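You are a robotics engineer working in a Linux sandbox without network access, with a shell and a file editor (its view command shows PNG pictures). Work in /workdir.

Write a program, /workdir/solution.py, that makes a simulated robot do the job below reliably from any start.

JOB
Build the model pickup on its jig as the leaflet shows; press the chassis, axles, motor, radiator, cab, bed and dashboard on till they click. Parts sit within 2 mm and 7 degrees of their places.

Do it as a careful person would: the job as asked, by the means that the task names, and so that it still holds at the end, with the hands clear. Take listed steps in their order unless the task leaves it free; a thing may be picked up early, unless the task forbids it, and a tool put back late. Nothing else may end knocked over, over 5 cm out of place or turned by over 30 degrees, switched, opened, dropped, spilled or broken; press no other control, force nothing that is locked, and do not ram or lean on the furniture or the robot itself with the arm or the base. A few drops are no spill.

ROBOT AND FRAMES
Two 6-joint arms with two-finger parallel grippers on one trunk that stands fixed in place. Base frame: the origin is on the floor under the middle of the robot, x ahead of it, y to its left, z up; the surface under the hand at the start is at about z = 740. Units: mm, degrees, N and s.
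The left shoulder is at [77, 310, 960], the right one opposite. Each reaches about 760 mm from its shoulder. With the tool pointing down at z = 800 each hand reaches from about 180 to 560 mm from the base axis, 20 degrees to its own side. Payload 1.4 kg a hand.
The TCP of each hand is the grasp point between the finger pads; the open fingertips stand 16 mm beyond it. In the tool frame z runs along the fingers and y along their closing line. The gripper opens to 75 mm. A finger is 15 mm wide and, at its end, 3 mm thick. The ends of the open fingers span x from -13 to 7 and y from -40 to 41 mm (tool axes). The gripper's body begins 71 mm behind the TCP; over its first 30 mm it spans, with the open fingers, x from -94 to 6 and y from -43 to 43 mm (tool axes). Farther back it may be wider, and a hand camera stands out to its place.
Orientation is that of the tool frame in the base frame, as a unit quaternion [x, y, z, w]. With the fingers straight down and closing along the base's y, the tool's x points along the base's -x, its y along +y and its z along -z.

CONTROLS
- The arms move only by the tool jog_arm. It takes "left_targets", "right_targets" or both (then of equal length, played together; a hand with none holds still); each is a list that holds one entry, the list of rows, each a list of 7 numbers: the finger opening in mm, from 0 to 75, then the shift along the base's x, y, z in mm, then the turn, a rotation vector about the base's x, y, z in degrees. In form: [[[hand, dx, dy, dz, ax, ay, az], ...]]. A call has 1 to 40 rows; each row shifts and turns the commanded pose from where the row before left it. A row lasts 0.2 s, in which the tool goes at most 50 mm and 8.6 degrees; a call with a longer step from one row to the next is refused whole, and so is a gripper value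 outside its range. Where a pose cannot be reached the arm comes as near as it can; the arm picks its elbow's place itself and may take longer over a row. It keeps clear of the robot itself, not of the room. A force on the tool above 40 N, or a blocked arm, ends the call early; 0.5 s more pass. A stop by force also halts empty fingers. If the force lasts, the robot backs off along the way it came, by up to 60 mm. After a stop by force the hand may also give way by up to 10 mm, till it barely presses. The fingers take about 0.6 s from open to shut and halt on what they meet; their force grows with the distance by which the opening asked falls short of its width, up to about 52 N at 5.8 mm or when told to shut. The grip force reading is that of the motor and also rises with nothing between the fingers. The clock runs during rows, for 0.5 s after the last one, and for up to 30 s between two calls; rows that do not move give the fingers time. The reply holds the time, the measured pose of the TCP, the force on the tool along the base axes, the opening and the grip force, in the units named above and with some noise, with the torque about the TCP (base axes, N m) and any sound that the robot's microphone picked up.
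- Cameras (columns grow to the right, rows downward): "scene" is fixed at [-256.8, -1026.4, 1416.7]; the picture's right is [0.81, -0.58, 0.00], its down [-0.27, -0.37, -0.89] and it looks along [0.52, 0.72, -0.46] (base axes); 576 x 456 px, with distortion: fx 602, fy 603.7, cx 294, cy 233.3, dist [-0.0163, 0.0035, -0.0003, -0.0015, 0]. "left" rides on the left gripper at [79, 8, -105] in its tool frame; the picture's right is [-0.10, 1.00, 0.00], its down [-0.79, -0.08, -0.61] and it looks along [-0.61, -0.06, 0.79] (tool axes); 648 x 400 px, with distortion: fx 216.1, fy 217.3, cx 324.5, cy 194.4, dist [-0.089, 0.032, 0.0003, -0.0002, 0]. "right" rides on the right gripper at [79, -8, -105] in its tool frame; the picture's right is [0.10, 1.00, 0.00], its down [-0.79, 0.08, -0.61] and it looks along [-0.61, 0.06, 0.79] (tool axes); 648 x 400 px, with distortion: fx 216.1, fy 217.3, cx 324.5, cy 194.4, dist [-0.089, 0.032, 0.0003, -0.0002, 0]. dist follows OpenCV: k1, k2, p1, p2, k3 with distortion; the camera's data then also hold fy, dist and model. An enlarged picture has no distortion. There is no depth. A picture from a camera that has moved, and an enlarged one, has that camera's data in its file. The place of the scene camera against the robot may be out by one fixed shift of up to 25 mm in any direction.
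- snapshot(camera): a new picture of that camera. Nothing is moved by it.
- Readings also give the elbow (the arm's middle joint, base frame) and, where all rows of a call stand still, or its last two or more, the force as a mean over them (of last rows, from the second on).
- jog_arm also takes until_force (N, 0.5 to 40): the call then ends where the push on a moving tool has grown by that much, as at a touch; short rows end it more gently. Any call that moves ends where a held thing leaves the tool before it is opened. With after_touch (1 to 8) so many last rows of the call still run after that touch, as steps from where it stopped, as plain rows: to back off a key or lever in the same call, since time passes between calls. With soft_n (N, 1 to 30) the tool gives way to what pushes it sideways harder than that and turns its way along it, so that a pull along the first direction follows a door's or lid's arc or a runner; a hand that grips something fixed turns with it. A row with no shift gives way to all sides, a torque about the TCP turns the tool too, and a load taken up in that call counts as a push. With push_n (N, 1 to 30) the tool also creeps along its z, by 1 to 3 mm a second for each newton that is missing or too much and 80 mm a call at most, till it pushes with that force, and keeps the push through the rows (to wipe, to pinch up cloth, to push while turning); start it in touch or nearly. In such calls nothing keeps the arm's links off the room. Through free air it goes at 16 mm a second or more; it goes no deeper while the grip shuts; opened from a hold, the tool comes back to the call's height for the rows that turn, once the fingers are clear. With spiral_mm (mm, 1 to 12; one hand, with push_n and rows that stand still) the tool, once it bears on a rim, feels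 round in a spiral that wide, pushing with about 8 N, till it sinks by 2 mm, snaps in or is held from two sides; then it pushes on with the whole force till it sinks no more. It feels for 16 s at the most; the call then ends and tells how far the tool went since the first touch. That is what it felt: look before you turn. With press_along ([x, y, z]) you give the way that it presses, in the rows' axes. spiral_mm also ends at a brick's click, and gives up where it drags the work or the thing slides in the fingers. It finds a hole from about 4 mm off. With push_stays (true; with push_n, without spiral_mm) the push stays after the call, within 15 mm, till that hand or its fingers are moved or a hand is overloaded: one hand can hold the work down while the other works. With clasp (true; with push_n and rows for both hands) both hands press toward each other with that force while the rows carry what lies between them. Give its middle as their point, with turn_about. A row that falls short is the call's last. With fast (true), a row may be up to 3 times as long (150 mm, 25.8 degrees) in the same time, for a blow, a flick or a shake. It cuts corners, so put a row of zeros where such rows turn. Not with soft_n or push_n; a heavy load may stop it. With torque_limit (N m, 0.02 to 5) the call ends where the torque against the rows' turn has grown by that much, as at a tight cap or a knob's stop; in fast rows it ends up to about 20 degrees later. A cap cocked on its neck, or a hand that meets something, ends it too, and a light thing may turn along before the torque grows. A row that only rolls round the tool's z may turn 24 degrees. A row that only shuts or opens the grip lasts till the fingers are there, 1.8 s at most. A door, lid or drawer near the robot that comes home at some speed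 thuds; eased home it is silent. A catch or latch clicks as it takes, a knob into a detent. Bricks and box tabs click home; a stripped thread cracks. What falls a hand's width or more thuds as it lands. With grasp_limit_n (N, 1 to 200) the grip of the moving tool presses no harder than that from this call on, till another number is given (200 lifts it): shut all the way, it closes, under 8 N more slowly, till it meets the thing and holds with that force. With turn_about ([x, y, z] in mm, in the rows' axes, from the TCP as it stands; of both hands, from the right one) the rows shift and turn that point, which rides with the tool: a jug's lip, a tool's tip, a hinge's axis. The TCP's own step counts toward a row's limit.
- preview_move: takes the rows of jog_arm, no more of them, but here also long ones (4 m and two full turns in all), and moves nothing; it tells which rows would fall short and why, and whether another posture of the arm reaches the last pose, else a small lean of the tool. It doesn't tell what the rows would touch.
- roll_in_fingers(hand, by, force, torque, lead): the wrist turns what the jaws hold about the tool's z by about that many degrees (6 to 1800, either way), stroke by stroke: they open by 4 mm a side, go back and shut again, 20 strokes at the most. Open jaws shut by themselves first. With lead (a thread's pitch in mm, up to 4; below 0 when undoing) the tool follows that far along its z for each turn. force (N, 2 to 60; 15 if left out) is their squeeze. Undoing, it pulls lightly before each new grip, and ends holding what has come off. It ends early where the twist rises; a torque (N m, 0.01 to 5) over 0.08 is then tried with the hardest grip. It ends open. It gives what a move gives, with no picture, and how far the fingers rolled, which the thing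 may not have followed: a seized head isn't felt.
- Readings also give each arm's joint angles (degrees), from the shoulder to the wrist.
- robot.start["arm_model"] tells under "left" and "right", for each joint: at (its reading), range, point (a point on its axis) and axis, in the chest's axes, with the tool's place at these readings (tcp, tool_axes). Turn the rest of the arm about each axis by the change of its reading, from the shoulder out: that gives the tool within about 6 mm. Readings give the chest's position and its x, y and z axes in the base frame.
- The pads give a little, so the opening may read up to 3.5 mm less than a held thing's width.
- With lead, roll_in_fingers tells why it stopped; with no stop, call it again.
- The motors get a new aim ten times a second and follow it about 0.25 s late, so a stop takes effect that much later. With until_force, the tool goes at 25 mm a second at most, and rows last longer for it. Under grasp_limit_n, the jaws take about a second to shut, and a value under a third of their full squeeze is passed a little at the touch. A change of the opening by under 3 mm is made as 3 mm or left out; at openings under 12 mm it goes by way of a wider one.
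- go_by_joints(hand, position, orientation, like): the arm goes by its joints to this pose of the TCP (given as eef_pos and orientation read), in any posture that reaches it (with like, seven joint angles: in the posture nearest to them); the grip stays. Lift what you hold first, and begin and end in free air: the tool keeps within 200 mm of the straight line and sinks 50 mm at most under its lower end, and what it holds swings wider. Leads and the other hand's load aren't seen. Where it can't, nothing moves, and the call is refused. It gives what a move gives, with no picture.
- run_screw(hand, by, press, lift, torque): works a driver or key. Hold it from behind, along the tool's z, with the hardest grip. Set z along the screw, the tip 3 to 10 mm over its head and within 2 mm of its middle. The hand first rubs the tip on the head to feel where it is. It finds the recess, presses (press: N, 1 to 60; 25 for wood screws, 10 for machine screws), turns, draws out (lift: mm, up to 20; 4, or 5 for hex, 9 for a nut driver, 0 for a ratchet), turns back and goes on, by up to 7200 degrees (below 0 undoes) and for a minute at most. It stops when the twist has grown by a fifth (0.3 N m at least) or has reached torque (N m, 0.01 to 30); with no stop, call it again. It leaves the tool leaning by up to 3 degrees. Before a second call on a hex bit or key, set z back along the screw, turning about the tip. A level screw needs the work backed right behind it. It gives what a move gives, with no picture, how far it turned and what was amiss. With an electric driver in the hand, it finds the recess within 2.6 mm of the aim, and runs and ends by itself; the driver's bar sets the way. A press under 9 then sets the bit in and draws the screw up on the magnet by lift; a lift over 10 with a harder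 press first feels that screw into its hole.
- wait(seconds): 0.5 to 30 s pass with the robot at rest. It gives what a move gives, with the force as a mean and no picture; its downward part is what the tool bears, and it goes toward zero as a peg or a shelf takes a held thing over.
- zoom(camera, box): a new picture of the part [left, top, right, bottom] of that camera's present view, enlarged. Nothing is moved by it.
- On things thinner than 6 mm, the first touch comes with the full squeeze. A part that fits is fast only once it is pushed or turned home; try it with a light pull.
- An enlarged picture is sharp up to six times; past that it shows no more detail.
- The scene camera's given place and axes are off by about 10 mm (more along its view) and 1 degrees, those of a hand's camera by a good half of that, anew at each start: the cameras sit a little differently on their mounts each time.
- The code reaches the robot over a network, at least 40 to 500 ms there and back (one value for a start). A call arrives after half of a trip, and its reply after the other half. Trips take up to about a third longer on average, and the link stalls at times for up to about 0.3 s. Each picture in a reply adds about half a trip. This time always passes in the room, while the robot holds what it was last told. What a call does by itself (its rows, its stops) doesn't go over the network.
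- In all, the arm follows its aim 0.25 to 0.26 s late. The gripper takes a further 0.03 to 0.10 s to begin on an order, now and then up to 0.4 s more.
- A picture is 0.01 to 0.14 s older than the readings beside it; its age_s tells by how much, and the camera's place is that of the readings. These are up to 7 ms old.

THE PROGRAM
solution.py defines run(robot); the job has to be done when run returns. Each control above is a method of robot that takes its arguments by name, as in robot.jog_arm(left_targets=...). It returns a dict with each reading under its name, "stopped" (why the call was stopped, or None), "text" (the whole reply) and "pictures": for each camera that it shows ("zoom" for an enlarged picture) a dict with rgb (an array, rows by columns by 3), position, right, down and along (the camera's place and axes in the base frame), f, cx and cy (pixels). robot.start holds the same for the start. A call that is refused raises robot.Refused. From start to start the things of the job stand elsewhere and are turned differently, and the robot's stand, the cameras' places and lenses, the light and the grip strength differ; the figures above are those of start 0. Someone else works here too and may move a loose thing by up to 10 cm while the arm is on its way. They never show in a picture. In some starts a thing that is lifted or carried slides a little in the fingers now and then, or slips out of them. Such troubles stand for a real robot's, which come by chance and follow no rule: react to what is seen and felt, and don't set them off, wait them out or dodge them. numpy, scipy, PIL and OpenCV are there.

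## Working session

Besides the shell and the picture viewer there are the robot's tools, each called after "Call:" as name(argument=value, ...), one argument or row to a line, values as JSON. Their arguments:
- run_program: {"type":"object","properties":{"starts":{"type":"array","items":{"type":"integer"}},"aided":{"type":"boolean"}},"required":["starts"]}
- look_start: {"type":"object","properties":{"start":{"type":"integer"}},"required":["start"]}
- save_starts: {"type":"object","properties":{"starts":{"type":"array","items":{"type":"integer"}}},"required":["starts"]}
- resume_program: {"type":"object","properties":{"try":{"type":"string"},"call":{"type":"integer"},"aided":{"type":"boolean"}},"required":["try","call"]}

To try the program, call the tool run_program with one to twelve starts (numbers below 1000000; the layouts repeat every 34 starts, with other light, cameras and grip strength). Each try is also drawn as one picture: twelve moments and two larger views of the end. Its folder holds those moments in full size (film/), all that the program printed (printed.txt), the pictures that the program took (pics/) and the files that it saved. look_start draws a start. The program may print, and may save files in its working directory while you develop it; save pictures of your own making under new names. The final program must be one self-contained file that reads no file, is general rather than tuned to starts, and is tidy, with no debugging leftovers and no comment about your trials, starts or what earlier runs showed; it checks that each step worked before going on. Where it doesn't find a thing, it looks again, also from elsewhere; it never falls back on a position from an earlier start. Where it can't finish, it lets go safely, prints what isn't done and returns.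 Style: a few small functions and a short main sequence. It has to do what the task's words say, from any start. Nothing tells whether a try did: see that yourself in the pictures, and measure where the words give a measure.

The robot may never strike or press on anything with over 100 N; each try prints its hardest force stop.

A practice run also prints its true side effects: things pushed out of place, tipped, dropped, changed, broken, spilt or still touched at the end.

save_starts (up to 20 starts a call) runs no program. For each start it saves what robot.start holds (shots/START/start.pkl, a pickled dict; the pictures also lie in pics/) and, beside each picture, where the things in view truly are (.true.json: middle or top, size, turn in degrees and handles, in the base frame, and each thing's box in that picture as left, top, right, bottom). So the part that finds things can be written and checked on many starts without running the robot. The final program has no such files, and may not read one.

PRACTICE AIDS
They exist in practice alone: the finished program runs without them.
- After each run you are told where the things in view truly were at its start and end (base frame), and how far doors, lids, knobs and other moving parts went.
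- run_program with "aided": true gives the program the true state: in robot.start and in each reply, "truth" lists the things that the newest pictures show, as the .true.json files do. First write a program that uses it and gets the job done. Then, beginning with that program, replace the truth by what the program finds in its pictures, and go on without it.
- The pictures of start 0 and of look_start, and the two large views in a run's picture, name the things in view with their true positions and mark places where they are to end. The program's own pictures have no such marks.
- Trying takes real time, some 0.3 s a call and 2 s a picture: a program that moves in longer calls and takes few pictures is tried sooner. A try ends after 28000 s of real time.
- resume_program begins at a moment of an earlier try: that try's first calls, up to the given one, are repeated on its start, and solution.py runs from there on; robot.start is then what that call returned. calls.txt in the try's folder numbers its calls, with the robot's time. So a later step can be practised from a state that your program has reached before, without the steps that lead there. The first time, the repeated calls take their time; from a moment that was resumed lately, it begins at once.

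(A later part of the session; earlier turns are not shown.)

```bash
cd /workdir; cat src/03_shapes.py src/04_parts.py src/06_fitting.py
```

```text
# ---------------------------------------------------------------- shapes made of convex pieces

class Solid:
    """A convex piece of one colour."""

    def __init__(self, corners, colour):
        corners = np.array(corners, float).reshape(-1, 3)
        self.hull, self.colour, self.corners = ConvexHull(corners), colour, corners
        self.planes = np.unique(self.hull.equations.round(4) + 0.0, axis=0)
        self.middle = (corners.min(0) + corners.max(0)) / 2
        self.half = np.ptp(corners, axis=0) / 2

    def depth(self, points):
        """How far points lie outside (below zero: inside)."""
        return (points @ self.planes[:, :3].T + self.planes[:, 3]).max(-1)

    def edges(self, spacing):
        """Points along its edges, each with the length it stands for, its direction and its two faces' normals."""
        found = []
        for facet, neighbours in enumerate(self.hull.neighbors):
            for k, other in enumerate(neighbours):
                first, second = self.hull.equations[[facet, other], :3]
                if facet < other and first @ second < 0.9995:
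                    start, end = self.corners[np.delete(self.hull.simplices[facet], k)]
                    length = norm(end - start)
                    count = int(length / spacing) + 1
                    along = unit(np.cross(first, second))
                    found += [np.r_[start + (end - start) * (i + 0.5) / count, length / count, along, first, second]
                              for i in range(count)]
        return np.array(found)

    def skin(self, spacing, rng):
        """Points spread evenly over its faces, with their normals."""
        a, b, c = np.moveaxis(self.corners[self.hull.simplices], 1, 0)
        areas = np.cumsum(norm(np.cross(b - a, c - a), axis=1) / 2)
        facet = np.searchsorted(areas, np.arange(rng.uniform() * spacing ** 2, areas[-1], spacing ** 2))
        u, v = (np.outer(np.arange(len(facet)), [0.7548777, 0.5698403]) % 1).T[:, :, None]
        u, v = np.where(u + v > 1, 1 - u, u), np.where(u + v > 1, 1 - v, v)
        return np.c_[a[facet] + u * (b - a)[facet] + v * (c - a)[facet], self.hull.equations[facet, :3]]

    def blocks(self, points, rays):
        """Whether it lies on the rays that run from the points to points + rays."""
        height = points @ self.planes[:, :3].T + self.planes[:, 3] + 0.05
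        rate = rays @ self.planes[:, :3].T
        crossing = -height / np.where(abs(rate) < 1e-9, 1e-9, rate)
        entering = rate <= -1e-9
        return np.where(entering, crossing, 0).max(1).clip(0) < np.where(entering, 1, crossing).min(1).clip(None, 1)


class Shape:
    """A rigid thing: points on its edges and on its skin, in its own frame."""

    def __init__(self, *groups):
        self.solids = [solid for group in groups for solid in group]
        self.corners = np.vstack([solid.corners for solid in self.solids])
        self.middles = np.array([solid.middle for solid in self.solids])
        self.halves = np.array([solid.half for solid in self.solids])
        self.middle = (self.corners.min(0) + self.corners.max(0)) / 2
        self.radius = norm(self.corners - self.middle, axis=1).max()

    def depth(self, points, reach, solids=None):
        """How far points lie outside of it (or of some of its pieces), up to the reach."""
        depth = np.full(len(points), float(reach))
        for solid in self.solids if solids is None else solids:
            near = np.flatnonzero((abs(points - solid.middle) < solid.half + reach).all(1))
            depth[near] = np.minimum(depth[near], solid.depth(points[near]))
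        return depth

    @cached_property
    def edges(self):
        """Edge points on the outside: place (3), length, direction (3), two normals (6), and whether it is a crease."""
        found = []
        for solid in self.solids:
            edges = solid.edges(1.5 if self.radius < 60 else 2.5)
            place, along, first, second = edges[:, :3], edges[:, 4:7], edges[:, 7:10], edges[:, 10:13]
            shown, seam = np.zeros((2, len(edges)), bool)
            alike = [other for other in self.solids if other is not solid and other.colour == solid.colour]
            for normal, onward in ((first, np.cross(along, first)), (second, np.cross(second, along))):
                bare = self.depth(place + 0.03 * normal - 0.1 * onward, 1) > 0
                beyond = place + 0.3 * onward
                seam |= bare & (self.depth(beyond - 0.2 * normal, 1, alike) < 0) & (self.depth(beyond + 0.2 * normal, 1) > 0)
                shown |= bare
            found.append(np.c_[edges, (first * second).sum(1) < 0.75][shown & ~seam])
        return np.vstack(found)

    @cached_property
    def skin(self):
        """Points on the outside: place (3), normal (3), the area each stands for, and its colour."""
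        rng, spacing = np.random.default_rng(0), 2.0 if self.radius < 60 else 3.0
        points = np.vstack([np.c_[skin, np.tile((spacing ** 2, solid.colour), (len(skin), 1))]
                            for solid in self.solids for skin in [solid.skin(spacing, rng)]])
        return points[self.depth(points[:, :3] + 0.03 * points[:, 3:6], 1) > 0]

    @cached_property
    def cloud(self):
        """Points on the outside for checks of room; large things get fewer of them."""
        return self.skin[::8, :3] if self.radius > 200 else np.r_[self.skin[:, :3], self.edges[self.edges[:, 13] > 0, :3]]

    @cached_property
    def outline(self):
        """The corners of its convex hull."""
        return self.corners[ConvexHull(self.corners).vertices]

    def hides(self, points, eye):
        """Which points it hides from an eye, all in its own frame."""
        rays = eye - points
        ways, hidden = unit(rays), np.zeros(len(points), bool)
        ahead = ways @ self.middles.T - (ways * points).sum(1)[:, None]
        apart = (self.middles ** 2).sum(1) - 2 * points @ self.middles.T + (points ** 2).sum(1)[:, None]
        near = apart - np.maximum(ahead, 0) ** 2 < (self.halves ** 2).sum(1)
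        for k in np.flatnonzero(near.any(0)):
            tried = np.flatnonzero(near[:, k] & ~hidden)
            hidden[tried] = self.solids[k].blocks(points[tried], rays[tried])
        return hidden

    def seen_edges(self, eye, every=1):
        """The creases and outlines that show from an eye in its own frame."""
        edges = self.edges[::every]
        rays = eye - edges[:, :3]
        first, second = (rays * edges[:, 7:10]).sum(1) > 0, (rays * edges[:, 10:13]).sum(1) > 0
        edges = edges[np.where(edges[:, 13] > 0, first | second, first != second)]
        return edges[~self.hides(edges[:, :3] + 0.03 * (edges[:, 7:10] + edges[:, 10:13]), eye)]

    def seen_skin(self, eye, every=1):
        skin = self.skin[::every]
        skin = skin[((eye - skin[:, :3]) * skin[:, 3:6]).sum(1) > 0]
        return skin[~self.hides(skin[:, :3], eye)]


BLACK, WHITE, CHROME, GREY, RED, YELLOW, TAN, WOOD, BLUE, GLASS = range(10)


def box(xs, ys, zs, colour):
    return [Solid(list(itertools.product(xs, ys, zs)), colour)]


def prism(outline, axis, ends, colour):
    """An outline in the plane of the other two axes, drawn out along an axis."""
    return [Solid([np.insert(np.array(outline, float), axis, end, 1) for end in ends], colour)]


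def rounded(xs, ys, radii):
    """Outline of a rectangle with round corners: one radius, or one for the low and one for the high x."""
    return [(x + r * sx * (np.cos(a) - 1), y + r * sy * (np.sin(a) - 1)) for x, sx, r in zip(xs, (-1, 1), np.ones(2) * radii)
            for y, sy in zip(ys, (-1, 1)) for a in np.radians([0, 30, 60, 90])]


def cushion(xs, ys, zs, radius, frame, colour):
    """A box with all edges rounded."""
    rings = [np.insert(rounded(np.add(xs, (cut, -cut)), np.add(ys, (cut, -cut)), radius - cut), 2, z + way * rise, 1)
             for z, way in zip(zs, (1, -1)) for cut, rise in radius * np.array([(0, 1), (0.13, 0.5), (0.5, 0.13), (1, 0)])]
    return [Solid(apply(frame, np.unique(np.vstack(rings).round(6), axis=0)), colour)]


def ring(middle, axis, radius, sides):
    across = unit(np.cross(axis, X if abs(axis[0]) < 0.9 else Y))
    angles = np.linspace(0, 2 * np.pi, sides, endpoint=False)[:, None]
    return middle + radius * (1 + 3.3 / sides ** 2) * (np.cos(angles) * across + np.sin(angles) * np.cross(axis, across))


def lathe(place, axis, profile, colour, sides=12):
    """A body of revolution; its profile lists (height, radius)."""
    return [Solid([ring(place + height * axis, axis, radius, sides) for height, radius in profile], colour)]


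def tube(path, radius, colour):
    path = np.array(path, float)
    ways = unit(np.diff(path, axis=0))
    rings = [ring(point, way, radius, 12) for point, way in zip(path, unit(np.r_[ways[:1], ways] + np.r_[ways, ways[-1:]]))]
    return [Solid(pair, colour) for pair in zip(rings, rings[1:])]


def arch(half_width, foot, top, bend):
    """Path of a hoop in the plane x = 0."""
    side = [(0, half_width, foot)] + [(0, half_width + bend * (np.cos(a) - 1), top + bend * (np.sin(a) - 1))
                                      for a in np.radians([0, 22.5, 45, 67.5, 90])]
    return np.r_[side, np.multiply(side, (1, -1, 1))[::-1]]


def pegs(height, colour, *places):
    """Tapered pegs; each place is (x, y, radius)."""
    return [solid for x, y, r in places for solid in lathe((x, y, height), Z, [(0, r), (4, r), (6, r - 0.9)], colour)]


# ---------------------------------------------------------------- the kit (x ahead, y left, z up from the foot)

def jig_shape():
    return Shape(box((-99.6, 99.6), (-34.8, 34.8), (0, 10), BLUE), box((33.5, 56.9), (-19.8, 19.8), (10, 32.1), BLUE),
                 box((-56.9, -33.2), (-19.8, 19.8), (10, 32.1), BLUE), pegs(32.1, GREY, (45.2, 0, 2.8), (-44.8, 0, 2.1)),
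                 prism([(74, 13), (74, -13), (94.2, 0)], 2, (10, 10 + 0.15), WHITE))


def chassis_shape():
    bars = [(-93.8, -81), (-63.2, -28.4), (2, 13.7), (29.4, 65), (74.4, 103.8)]
    studs = [(x, side * y, 2.4) for x, y in ((117, 12), (-117, 12), (98.1, 16), (-88, 16)) for side in (1, -1)]
    keys = [(81.1, 10, 2.9), (81.1, -10, 2), (59, 0, 2.9), (35, 0, 2), (7.9, 0, 2.9), (-34.1, 0, 2), (-56.5, 0, 2.9), (-102, 0, 2)]
    return Shape(prism(rounded((-123, -97.8), (-21.8, 21.8), (3, 0)), 2, (0, 10), BLACK),
                 prism(rounded((110.3, 123), (-21.8, 21.8), (0, 3)), 2, (0, 10), BLACK),
                 *(box((-97.8, 110.3), ys, (0, 10), BLACK) for ys in ((-21.8, -14.2), (14.2, 21.8))),
                 *(box(xs, (-14.2, 14.2), (0, 10), BLACK) for xs in bars), pegs(10, BLACK, *studs, *keys),
                 prism([(88, 8), (88, -8), (103.7, 0)], 2, (10, 10.15), WHITE))


def axle_shape():
    return Shape(box((-5.9, 5.9), (-33.7, 33.7), (0, 9.8), GREY),
                 *(lathe((0, 0, 5.2), way, [(33.7, 3), (48.1, 3), (50.1, 1.7)], CHROME) for way in (Y, -Y)))


def wheel_shape():
    tyre = [(-8, 19.5), (-6.6, 22), (-4.1, 23), (4.1, 23), (6.6, 22), (8, 19.5)]
    return Shape(lathe((0, 0, 0), Y, tyre, BLACK, 32), lathe((0, 0, 0), Y, [(-8 - 0.1, 18.5), (8 + 0.1, 18.5)], WHITE, 32),
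                 lathe((0, 0, 0), Y, [(-8 - 0.2, 14.1), (8 + 0.2, 14.1)], CHROME, 32))


def motor_shape():
    block = [(side * y, z) for y, z in ((11.8, 8.9), (17.1, 15), (17.1, 24.1), (5.9, 27.2)) for side in (1, -1)]
    covers = [cushion((-18.9, 18.9), (-4.2, 4.2), (0, 3.7), 1.2, spin(0, -side * 26, (0, side * 12.5, 25.5)), CHROME) for side in (1, -1)]
    pipes = [tube([(x, side * 16, 20.5), (x - 0.3, side * 18.5, 18.9), (x - 0.6, side * 19.8, 16.5), (x - 3.2, side * 20.1, 8.2)], 1.8, CHROME)
             for x in np.arange(-1.5, 2) * 9 + 1.7 for side in (1, -1)]
    return Shape(box((-21.8, 21.8), (-11.6, 11.6), (0, 8.9), YELLOW), prism(block, 0, (-20.8, 20.8), YELLOW), *covers, *pipes,
                 lathe((0, 0, 0), Z, [(32.3, 10), (36.4, 10), (38, 1)], CHROME, 24))


def radiator_shape():
    outline = [(side * y, z) for y, z in ((17.8, 8.2), (17.8, 30.9), (16.1, 35.3), (10.1, 38.5), (4, 40.3), (0, 40.8)) for side in (1, -1)]
    lamps = [lathe((0, side * 22.5, 27), X, [(-2.9, 2), (2, 4.5), (6.9, 5)], CHROME, 16) for side in (1, -1)]
    return Shape(box((-6.7, 6.7), (-17.7, 17.7), (0, 8.2), CHROME), prism(outline, 0, (-4.5, 4.6), CHROME), *lamps)


def cab_shape():
    return Shape(prism(rounded((14.8, 32.9), (-30, 30), (0, 4)), 2, (0, 28), RED),
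                 prism(rounded((-32.9, -30.2), (-30, 30), (2.9, 0)), 2, (0, 28), RED),
                 *(box((-30.2, 14.8), ys, (0, 28), RED) for ys in ((-30, -26.9), (26.9, 30))),
                 box((-30.2, 14.8), (-26.9, 26.9), (0, 9.2), BLACK), pegs(28, RED, (24, 18, 2.8), (24, -18, 2)),
                 pegs(9.2, RED, *((x, y, r) for x, r in ((-9.6, 2.2), (-20.6, 1.7)) for y in (13.5, -13.5))))


def seat_shape():
    return Shape(cushion((-11.9, 11.9), (-10.8, 10.8), (0, 12.5), 1.5, pose(), TAN),
                 cushion((-3.4, 3.4), (-11.1, 11.1), (0, 24.1), 2.2, spin(1, -5.5, (-8.3, 0, 11)), TAN))


def dashboard_shape():
    rim = [(0, 7 * np.cos(a), 7 * np.sin(a)) for a in np.radians(np.arange(0, 361, 22.5))]
    return Shape(prism(rounded((-8.8, 8.8), (-28.6, 28.6), 2.2), 2, (0, 10), RED), pegs(10, RED, (0.2, 18, 1.9), (0.2, -18, 2)),
                 tube(apply(spin(1, 14.8, (-15.5, 13, 9)), rim), 1.1, BLACK), tube([(-8.8, 13, 5), (-15.5, 13, 9)], 1.2, BLACK))


def windshield_shape():
    return Shape(box((-5.8, 5.8), (-26.6, 26.6), (0, 7.6), CHROME), tube(arch(24.8, 7.6, 29.6, 3.8), 1.5, CHROME),
                 box((-0.5, 0.5), (-23.5, 23.5), (7.6, 27.5), GLASS))


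def bed_shape():
    return Shape(prism(rounded((27, 29.9), (-28, 28), (0, 2)), 2, (0, 26), RED),
                 prism(rounded((-29.9, -27), (-28, 28), (2, 0)), 2, (0, 26), RED),
                 *(box((-27, 27), ys, (11, 26), RED) for ys in ((-28, -25), (25, 28))),
                 box((-27, -16), (-28, 28), (0, 11), RED), box((-2, 27), (-28, 28), (0, 11), RED),
                 box((-27, 27), (-25, 25), (11, 16.2), WOOD),
                 pegs(16.2, RED, *((x, side * y, 2.4) for x, y in ((18, 15), (-11, 10)) for side in (1, -1))))


def tank_shape():
    return Shape(box((-8.5, 8.5), (-15.9, 15.9), (0, 7.5), BLACK),
                 lathe((0, 0, 17.5), Y, [(-19, 7), (-16.6, 10.3), (16.6, 10.3), (19, 7)], WHITE, 24),
                 *(lathe((0, y, 17.5), Y, [(-1.2, 10.3 + 0.3), (1.2, 10.3 + 0.3)], BLACK, 24) for y in (-10, 10)),
                 lathe((0, 0, 0), Z, [(27, 2.4), (30.1, 2.4)], CHROME))


def roll_bar_shape():
    return Shape(box((-6.5, 6.5), (-22.6, 22.6), (0, 8), CHROME), tube(arch(20, 8, 43.2, 8.8), 2.7, CHROME),
                 *(lathe((0, y, 0), Z, [(8, 2.8), (12, 2.8)], CHROME) for y in (-20, 20)))


def bumper_shape():
    return Shape(prism(rounded((-5.8, 5.8), (-33, 33), 5), 2, (0, 11.4), CHROME),
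                 *(lathe((6.5, y, 0), Z, [(1.4, 1), (2, 2.4), (15.2, 2.4), (16.4, 1)], CHROME) for y in (-20, 20)))


def rack_shape():
    return Shape(box((-87.1, 87.1), (-23.8, 23.8), (0, 12.2), WOOD))


def leaflet_shape():
    return Shape([Solid(apply(spin(1, 30), box((0, 3), (-210, 210), (6, 307), WHITE)[0].corners), WHITE)])


@lru_cache(None)
def jaws_shape(gap):
    """The jaws in the tool's frame. A finger's sections are: z, its back in x, and its inner and outer face in y."""
    sections = [(16, -7, 0, 2.8), (-13, -32, 0, 8), (-34, -57, 1.8, 17), (-50, -93, 3, 25), (-72, -96, 3, 26)]
    fingers = [Solid([(x, side * (gap / 2 + y), z) for z, back, *ys in pair for x in (back, 6) for y in ys], BLACK)
               for side in (1, -1) for pair in zip(sections, sections[1:])]
    return Shape(fingers, box((-98, 8), (-47, 47), (-92, -62), BLACK))


@lru_cache(None)
def hand_shape(gap):
    """The jaws with their motor, the wrist, and the camera on its rod."""
    return Shape(jaws_shape(gap).solids, box((-89, -10), (-33, 33), (-168, -92), BLACK),
                 lathe((-44, 0, 0), Z, [(-215, 50), (-168, 50)], BLACK, 8), box((-10, 75), (-16, 16), (-131, -119), BLACK),
                 prism([(90, -108), (104, -126), (84, -143), (70, -122)], 1, (-30, 30), BLACK))


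# ---------------------------------------------------------------- fitting shapes to pictures

def tones(view):
    """The picture on a scale on which an edge is about as strong in a shadow as in the light."""
    if not hasattr(view, "tones"):
        view.tones = np.log(cv2.GaussianBlur(view.rgb.astype(np.float32), (0, 0), 0.8) + 25)
    return view.tones


def in_sight(view, points, around):
    """Which world points lie in the picture and are not hidden by the (shape, pose) pairs around."""
    eye, seen = view.camera[:3, 3], view.inside(view.pixels(points), 3)
    for shape, frame in [*around, *getattr(view, "hand", ())]:
        back, tried = inv(frame), np.flatnonzero(seen)
        seen[tried] = ~shape.hides(apply(back, points[tried]), apply(back, eye))
    return seen


def edge_profiles(shape, frame, view, around, reach, step, most):
    """For the shape's edge points in a view: their weights, how a step of its pose moves them across their
    edges, and how clear an edge the picture has at each offset across them (offsets in mm at the shape)."""
    edges = shape.seen_edges(apply(inv(frame), view.camera[:3, 3]))
    edges = edges[::len(edges) // most + 1]
    points = apply(frame, edges[:, :3])
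    seen = in_sight(view, points, around)
    edges, points = edges[seen], points[seen]
    if len(points) < 3:
        return np.zeros(0), np.zeros((0, 6)), np.zeros((0, 2 * round(reach / step) + 1), np.float32)
    along, ways = edges[:, 4:7] @ frame[:3, :3].T, unit(points - view.camera[:3, 3])
    across = unit(np.cross(along, ways))
    pixels = view.pixels(points)
    per_across, per_along = view.pixels(points + across) - pixels, view.pixels(points + np.cross(ways, across)) - pixels
    scale = np.median(norm(per_across, axis=1))
    offsets = np.arange(-round(reach / step) - 1, round(reach / step) + 2) * step
    image = tones(view) if step * scale < 1.5 else cv2.GaussianBlur(tones(view), (0, 0), 0.5 * step * scale)
    line = pixels[:, None] + per_across[:, None] * offsets[:, None]
    lanes = [sample(image, line + per_along[:, None] * k * max(0.5, 1.5 / scale)) for k in (-1, 0, 1)]
    slope = norm(sum(lane[:, 2:] - lane[:, :-2] for lane in lanes), axis=2) / 6 * max(1, 1 / (step * scale))
    wobble = norm((lanes[0] - lanes[2])[:, 1:-1], axis=2) / 3
    floor = cv2.blur(slope, (2 * round(max(0.8, 5 / scale) / step) + 1, 1))
    clear = np.maximum(slope - 0.8 * floor - 0.5 * wobble, 0) * view.inside(line[:, 1:-1])
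    weight = np.minimum(edges[:, 3], 1.5) * norm(np.cross(along, ways), axis=1)
    lever = points - apply(frame, shape.middle)
    return weight, np.c_[across, np.radians(np.cross(lever, across))], clear / (clear + 0.04)


def gather_profiles(shape, frame, views, around, reach, step, most):
    return map(np.concatenate, zip(*(edge_profiles(shape, frame, view, around, reach, step, most) for view in views)))


def stepped(shape, frame, step):
    """The pose after a step about the shape's middle."""
    return moved(frame @ pose(shape.middle), step) @ pose(-shape.middle)


def search_edges(shape, frame, views, spread, around):
    """The pose within the spread (a covariance) at which the shape's edges best meet those of the pictures."""
    sigma = np.sqrt(np.diag(spread))
    reach = min(2.5 * np.hypot(sigma[:3].max(), np.radians(sigma[3:].max()) * shape.radius), 12) + 0.5
    step = max(reach / 30, 0.15)
    weight, jacobian, clear = gather_profiles(shape, frame, views, around, reach, step, 500 // len(views) + 60)
    if len(weight) < 10:
        return frame
    rng, root = np.random.default_rng(0), np.linalg.cholesky(spread)
    start = np.arange(len(weight)) * (clear.shape[1] + 2)
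    best = np.zeros((1, 6))
    for width, count in ((1, 1500), (0.35, 700), (0.15, 500), (0.06, 400)):
        blurred = cv2.GaussianBlur(cv2.dilate(clear, np.ones((1, 2 * round(width * reach / step / 14) + 1))), (0, 0),
                                   0.5 + width * reach / step / 20, sigmaY=1e-3)
        table = np.pad(blurred - blurred.mean(1, keepdims=True), ((0, 0), (1, 1))).ravel()
        tries = np.r_[best, best[rng.integers(len(best), size=count)] + width * rng.normal(size=(count, 6))]
        offsets = np.rint((tries @ (jacobian @ root / step).T).clip(-clear.shape[1] // 2, clear.shape[1] // 2 + 1)).astype(int)
        score = table[offsets + start + clear.shape[1] // 2 + 1] @ weight / weight.sum() - 0.002 * (tries ** 2).sum(1)
        best = tries[np.argsort(-score)[:12]]
    return stepped(shape, frame, root @ best[0])


def settle_edges(shape, frame, views, guess, spread, around):
    """Least squares on the nearest edges. Gives the pose, its covariance and the share of edges that were found."""
    scale = max(view.focal[0] / norm(view.camera[:3, 3] - frame[:3, 3]) for view in views)
    step, prior = max(0.1, 0.5 / scale), np.linalg.inv(spread)
    weight, jacobian, clear = gather_profiles(shape, frame, views, around, 14 * step, step, 500)
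    if len(weight) < 10:
        return frame, spread, 0.0
    offsets, change = np.arange(-14, 15) * step, np.zeros(6)
    off_guess = step_to(guess @ pose(shape.middle), frame @ pose(shape.middle))
    for width in np.array([5, 5, 4, 4, 3, 3, 2.5, 2.5, 2.5, 2.5]) * step:
        near = clear ** 2 * np.exp(-0.5 * ((offsets - (jacobian @ change)[:, None]) / width) ** 2)
        found, trust = near @ offsets / (near.sum(1) + 1e-9), weight * near.max(1) / (4 * step) ** 2
        information = jacobian.T @ (jacobian * trust[:, None]) + prior
        change = np.linalg.solve(information, jacobian.T @ (trust * found) - prior @ off_guess)
    return stepped(shape, frame, change), np.linalg.inv(information), weight @ np.sqrt(near.max(1)) / weight.sum()


def fit(shape, guess, views, spread, around=()):
    frame = search_edges(shape, guess, views, spread, around)
    frame = settle_edges(shape, frame, views, guess, spread, around)[0]
    return settle_edges(shape, frame, views, guess, spread, around)


def doubt(*sigmas):
    return np.diag(np.square(sigmas, dtype=float))
```

```bash
cd /workdir; cat src/07_kinds.py src/08_bench.py src/10_survey.py
```

```text
# ---------------------------------------------------------------- kinds of things and how they can lie

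ONE_WAY, TWO_WAYS = spin(2, [0]), spin(2, [0, 180])
ROUND = (spin(1, np.arange(0, 360, 15)) @ TWO_WAYS[:, None]).reshape(-1, 4, 4)


@dataclass(eq=False)
class Kind:
    """A kind of thing. The turns leave it as it is; a grip is (closing axis, width, cost, places between the pads)."""
    name: str
    shape: Shape
    count: int = 1
    turns: np.ndarray = field(default_factory=lambda: ONE_WAY)
    grips: tuple = ()

    @cached_property
    def weight_middle(self):
        return np.average(self.shape.middles, 0, [solid.hull.volume for solid in self.shape.solids])

    @cached_property
    def rests(self):
        """Its poses at rest on a flat top, upright first, each with the tilt at which it topples."""
        hull, middle, found = ConvexHull(self.shape.corners), self.weight_middle, []
        for down in np.r_[[-Z], np.unique(hull.equations[:, :3].round(3), axis=0)]:
            rest = pose(rotation=Rotation.align_vectors([-Z], [down])[0].as_matrix())
            corners = apply(rest, self.shape.outline)
            rest[:3, 3] = -np.r_[apply(rest, middle)[:2], corners[:, 2].min()]
            corners = apply(rest, self.shape.outline)
            foot = cv2.convexHull(corners[corners[:, 2] < 0.25, :2].astype(np.float32))
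            found.append((rest, np.degrees(np.arctan2(cv2.pointPolygonTest(foot, (0, 0), True), apply(rest, middle)[2]))))
        rests = found[:1]
        for rest, steadiness in sorted(found[1:], key=lambda item: -item[1]) if self.grips else ():
            if steadiness > 7 and all(((other @ self.turns)[:, 2, :3] @ rest[2, :3]).max() < 0.95 for other, _ in rests):
                rests.append((rest, steadiness))
        return rests


JIG = Kind("jig", jig_shape())
RACK = Kind("rack", rack_shape(), turns=TWO_WAYS)
LEAFLET = Kind("leaflet", leaflet_shape())
CHASSIS = Kind("chassis", chassis_shape(), grips=((Y, 43.6, 0, (0, 0, 6)), (Y, 43.6, 2, (-20, 0, 6), (20, 0, 6))))
AXLE = Kind("axle", axle_shape(), 2, TWO_WAYS, ((X, 11.8, 0, (0, 0, 6)), (X, 11.8, 1, (0, -10, 6), (0, 10, 6))))
WHEEL = Kind("wheel", wheel_shape(), 4, ROUND, ((X, 46, 0, (0, 0, 0)),))
MOTOR = Kind("motor", motor_shape(), grips=((X, 41.6, 0, (0, 0, 20)), (Y, 43, 5, (0, 0, 17))))
RADIATOR = Kind("radiator", radiator_shape(), grips=((X, 9.1, 0, (0, 0, 30)), (Y, 35.6, 1, (0, 0, 9), (0, 0, 13)),
                                                     (Z, 40.8, 4, (0, 0, 20.4))))
CAB = Kind("cab", cab_shape(), grips=((Y, 60, 0, (0, 0, 18)), (X, 65.8, 2, (0, 0, 20)), (X, 2.7, 3, (-31.5, 0, 21)),
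                                      (X, 18.1, 3, (23.9, 0, 21))))
SEAT = Kind("seat", seat_shape(), 2, grips=((turn((0, -5.5, 0)) @ X, 6.8, 0, (-10, 0, 28.5)), (Y, 22.2, 1, (-10, 0, 28.5), (-9, 0, 18)),
                                            (Y, 21.6, 1, (0, 0, 7)), (X, 23.8, 3, (0, 0, 7))))
DASHBOARD = Kind("dashboard", dashboard_shape(), grips=((Y, 57.2, 0, (0, 0, 6)), (X, 17.6, 0.5, (0, -3, 6), (0, -9, 6))))
WINDSHIELD = Kind("windshield", windshield_shape(), 1, TWO_WAYS, ((X, 11.6, 0, (0, 0, 5.3)), (Y, 53.2, 1, (0, 0, 5.3))))
BED = Kind("bed", bed_shape(), grips=((Y, 56, 0, (0, 0, 20)), (Y, 56, 1, (15, 0, 20)), (X, 59.8, 1, (0, 0, 18)),
                                      (X, 2.9, 3, (-28.4, 0, 22))))
TANK = Kind("tank", tank_shape(), 1, TWO_WAYS, ((Y, 38, 0, (0, 0, 17.5)), (X, 20.6, 1, (0, 0, 17.5))))
ROLL_BAR = Kind("roll bar", roll_bar_shape(), 1, TWO_WAYS, ((Y, 45.4, 0, (0, 0, 27), (0, 0, 17)), (X, 5.4, 2, (0, -15, 37), (0, 15, 37)),
                                                            (X, 13, 2, (0, 0, 5.5))))
BUMPER = Kind("bumper", bumper_shape(), 2, grips=((X, 11.6, 0, (0, 0, 6)), (Y, 66, 1, (0, 0, 6), (4, 0, 6)), (Z, 11.4, 1, (0, 0, 5.7))))
KINDS = [JIG, RACK, LEAFLET, CHASSIS, AXLE, WHEEL, MOTOR, RADIATOR, CAB, SEAT, DASHBOARD, WINDSHIELD, BED, TANK, ROLL_BAR, BUMPER]


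@dataclass(eq=False)
class Slot:
    """A part's place in the jig's frame; it slides in against the way by the depth."""
    kind: Kind
    place: np.ndarray
    clicks: bool = False
    way: np.ndarray = field(default_factory=lambda: Z)
    depth: float = 6


def leaflet_steps():
    chassis = pose((0, 0, 32))
    cab, bed = chassis @ pose((-13, 0, 10)), chassis @ pose((-79, 0, 10))
    return [Slot(CHASSIS, chassis, True),
            *(Slot(AXLE, chassis @ pose((x, 0, 10)), True) for x in (98, -88)),
            *(Slot(WHEEL, chassis @ pose((x, 42 * side, 15)), way=side * Y, depth=16) for x in (98, -88) for side in (1, -1)),
            Slot(MOTOR, chassis @ pose((47, 0, 10)), True),
            Slot(RADIATOR, chassis @ pose((81, 0, 10)), True),
            Slot(CAB, cab, True),
            *(Slot(SEAT, cab @ pose((-15, y, 9))) for y in (13.5, -13.5)),
            Slot(DASHBOARD, cab @ pose((24, 0, 28)), True),
            Slot(WINDSHIELD, cab @ pose((24, 0, 38))),
            Slot(BED, bed, True),
            Slot(TANK, bed @ pose((-11, 0, 16))),
            Slot(ROLL_BAR, bed @ pose((18, 0, 16))),
            *(Slot(BUMPER, chassis @ spin(2, yaw) @ pose((117, 0, 10))) for yaw in (0, 180))]


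# ---------------------------------------------------------------- the bench and the room on it

@dataclass(eq=False)
class Thing:
    kind: Kind
    pose: np.ndarray
    spread: np.ndarray = None
    quality: float = 0.0
    loose: bool = True

    @property
    def middle(self):
        return apply(self.pose, self.kind.shape.middle)

    @property
    def evidence(self):
        """How much of the pictures it explains; parts stand upright more often than not."""
        eyes = apply(inv(self.pose), self.middle + 500 * (spin(2, [0, 120, 240]) @ spin(1, 30))[:, :3, 2])
        length = np.mean([self.kind.shape.seen_edges(eye)[:, 3].sum() for eye in eyes])
        return (self.quality - 0.4 + 0.04 * (self.pose[2, 2] > 0.9)) * length ** 0.6

    @property
    def footprint(self):
        return cv2.convexHull(apply(self.pose, self.kind.shape.outline)[:, :2].astype(np.float32))[:, 0]

    @property
    def heights(self):
        return np.percentile(apply(self.pose, self.kind.shape.outline)[:, 2], (0, 100))


def ground(points):
    """Height of the mat or the table under points."""
    on_mat = (abs(points[..., 0] - MAT_DEPTH / 2) < MAT_DEPTH / 2 + 3) & (abs(points[..., 1]) < MAT_HALF_WIDTH + 3)
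    return np.where(on_mat, 0.0, -MAT_THICKNESS)


def room_in(shape, frame, points, reach):
    """How near the points come to a shape, up to the reach."""
    local = apply(inv(frame), points)
    near = ((local > shape.corners.min(0) - reach) & (local < shape.corners.max(0) + reach)).all(1)
    return shape.depth(local[near], reach).min(initial=reach)


def room_below(corners, frames):
    points = apply(frames, corners)
    return (points[..., 2] - ground(points)).min(-1)


def arm_balls(arm, q):
    """Middles of balls of 55 mm that cover the forearm."""
    frames = links(arm.side, q)
    elbow, wrist = (apply(arm.calibration.base, frames[k][..., :3, 3]) for k in (2, 3))
    return np.stack([wrist + share * (elbow - wrist) for share in (0, 0.25, 0.5)], -2)


def room_at_trunk(arm, tools):
    """How near the hand comes to the shelf on which the arms stand."""
    points = apply(inv(arm.calibration.base) @ tools, np.r_[hand_shape(50).outline, hand_shape(50).edges[::25, :3]])
    return np.minimum(np.maximum(points[..., 0] - 162, points[..., 2] - 858), points[..., 0] - 130).min(-1)


class Bench:
    """What stands on the table."""

    def __init__(self, arms):
        self.arms = arms
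        self.things, self.clutter, self.views = [], np.zeros((0, 3)), []

    def around(self, *but):
        return [(thing.kind.shape, thing.pose) for thing in self.things if thing not in but]

    def points(self, *but):
        return np.vstack([self.clutter, *(apply(frame, shape.cloud) for shape, frame in self.around(*but))])

    def room_on_way(self, arm, postures, points):
        """The least room of the arm and of its load in these postures."""
        tools, least = arm.calibration.tool(postures, 0), 15.0
        shapes = [(hand_shape(round(max(arm.gap, arm.opening))), pose())] + ([(arm.load.kind.shape, arm.held)] if arm.load else [])
        for tool, balls in zip(tools, arm_balls(arm, postures)):
            for shape, held in shapes:
                high = points[points[:, 2] > apply(tool @ held, shape.outline)[:, 2].min() - least]
                least = min(least, room_in(shape, tool @ held, high, least), room_below(shape.outline, tool @ held))
            high = points[points[:, 2] > balls[:, 2].min() - 70]
            least = min(least, norm(high[:, None] - balls, axis=2).min(initial=np.inf) - 55)
        return min(least, room_at_trunk(arm, tools).min())

    def park(self, arm):
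        if norm(arm.reading[:3, 3] - parked(arm)[:3, 3]) > 50:
            self.travel_alone(arm, arm.calibration.base @ parked(arm))

    def travel(self, arm, tool):
        """Moves an arm through free air to a pose, with the other one out of the way; tells whether it got there."""
        for other in self.arms:
            if other is not arm:
                self.park(other)
        return self.travel_alone(arm, tool)

    def travel_alone(self, arm, tool):
        """Takes the lowest way that leaves room."""
        points, start, goal, ways = self.points(arm.load), arm.q, arm.exact_joints(tool), []
        needed = self.room_on_way(arm, np.array([start, goal]), points) - 1
        for height, inward in ((0, 0), (70, 0), (100, 0), (130, 0), (170, 0), (130, 50), (170, 100), (220, 150)):
            stops = [start, *(arm.raised(q, height, inward) for q in (start, goal)), goal]
            postures = np.vstack([np.linspace(a, b, int(abs(b - a).max() / 2.5) + 2) for a, b in zip(stops, stops[1:])])
            ways.append((self.room_on_way(arm, postures, points) if joint_margin(postures).min() > 0 else -99, stops))
            if ways[-1][0] >= needed:
                break
        stops = max(ways, key=lambda way: way[0])[1]
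        return arm.through([q for last, q in zip(stops, stops[1:]) if abs(q - last).max() > 0.01] or [goal], rest=2)

    def vantages(self, arm, spots, distance):
        """Reachable tool poses in which the camera looks at one of the spots past the fingers."""
        angles = np.array(list(itertools.product(range(-165, 180, 15), range(-45, 60, 15), (-30, 0, 30))))
        tools = tool_down((0, 0, 0), *angles.T)
        cameras = tools @ arm.calibration.mount
        places = np.array(spots)[:, None] - apply(cameras, [distance * unit(np.array([0, -0.45, 1]))])[:, 0]
        tools = pose(places, tools[:, :3, :3]).reshape(-1, 4, 4)
        usable = (joint_margin(arm.joints(tools)) > 5) & (room_at_trunk(arm, tools) > 15)
        usable &= (inv(arm.calibration.base) @ tools @ arm.calibration.mount)[:, 0, 3] > 175
        return tools[usable & (room_below(hand_shape(OPEN).outline, tools) > 30)]

    def go_and_look(self, arm, tools, spots, views, least_height=0):
        """Takes a picture from the one of the poses that adds most to what the views show of the spots."""
        cameras, spots = tools @ arm.calibration.mount, np.array(spots)
        worth, ways = worth_of_sight(cameras, spots)
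        for view in views:
            known, known_ways = worth_of_sight(view.camera[None], spots)
            worth *= 1 - 0.95 * np.minimum(known, 1) * np.exp(5 * ((ways * known_ways).sum(-1) - 1))
        postures, points = arm.joints(tools), self.points()
        worth = worth.mean(1) * (1 - abs(postures - arm.q).max(1) / 600)
        worth *= room_below(hand_shape(OPEN).outline, tools) > least_height
        for k in np.argsort(-worth)[:300]:
            if worth[k] > 0 and self.room_on_way(arm, postures[k:k + 1], points) >= 15:
                self.travel(arm, tools[k])
                return arm.look()
        return None


def worth_of_sight(cameras, spots):
    """How well cameras see spots (steeply, from near by, and clear of the hand), and from which directions."""
    local, ways = apply(inv(cameras), spots), unit(cameras[:, None, :3, 3] - spots)
    x, y = np.moveaxis(local[..., :2] / np.maximum(local[..., 2:], 1), -1, 0)
    free = (abs(x) < 1.4) & (y > -0.85) & (y < np.where(abs(x) > 0.9, 0.8, -0.05))
    return free * np.clip((ways[..., 2] - 0.4) / 0.35, 0, 1) * 300 / np.maximum(norm(local, axis=-1), 250), ways


# ---------------------------------------------------------------- taking stock

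FIRST_LOOKS = [((310, 200, 970), 0, -5, 0), ((330, 330, 940), 50, -5, 0), ((300, 120, 930), -50, -5, 15),
               ((380, 200, 920), 0, 15, -20), ((350, 80, 900), 100, 0, 0)]
BENCH_LOW, BENCH_HIGH = (-50, -460), (430, 440)


def parked(arm):
    """The tool's pose, in the base frame, when the arm is out of the way."""
    return tool_down((250, -430 * arm.side, 1000))


def get_bearings(bench):
    """Lets each arm learn from the mat's grid where it is, from high up, and finds the leaflet that stands in its way."""
    for arm in bench.arms:
        arm.through([joints_for(arm.side, parked(arm))])
    for arm in bench.arms:
        for place, yaw, lean, sideways in FIRST_LOOKS:
            tool = tool_down(np.multiply(place, (1, -arm.side, 1)), yaw * arm.side, lean, sideways * arm.side)
            arm.through([joints_for(arm.side, tool)])
            bench.views += [view for view in [arm.look()] if view.sure]
        arm.through([joints_for(arm.side, parked(arm))])
    bench.things += find_things(Space(bench.views, (100, -350), (450, 350)), bench.views, {LEAFLET: 1}, [])


def look_over(bench, spots, looks):
    """Takes so many pictures of the spots with each arm that they concern, each with two enlargements."""
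    for arm in bench.arms:
        own = spots[spots[:, 1] * arm.side < 50]
        if not len(own):
            continue
        tools = bench.vantages(arm, own[::len(own) // 12 + 1], 270)
        for _ in range(looks):
            view = bench.go_and_look(arm, tools, own, bench.views, 90)
            if view and view.sure:
                bench.views += [view, *(arm.enlarge(view, view.size * [(left, 0), (left + 0.5, 0.5)]) for left in (0, 0.5))]


def take_stock(bench):
    """Looks over the whole bench and finds all things that are not yet built in."""
    spots = np.array([(x, y, 10.0) for x in range(0, 381, 95) for y in range(-380, 381, 95)])
    look_over(bench, spots[room_from(bench.things, spots) > 0], 7)
    space = Space(bench.views, BENCH_LOW, BENCH_HIGH)
    bench.things += find_things(space, bench.views, {JIG: 1, RACK: 1}, bench.things)
    bench.things += find_things(space, bench.views, {kind: kind.count for kind in KINDS if kind.grips}, bench.things)
    bench.clutter = space.clutter(bench.things)


def room_from(things, spots):
    """How far spots lie outside of the things' footprints."""
    return np.array([min((-cv2.pointPolygonTest(footprint, tuple(spot[:2].tolist()), True) for footprint in footprints), default=99)
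                     for footprints in [[thing.footprint for thing in things]] for spot in spots])
```

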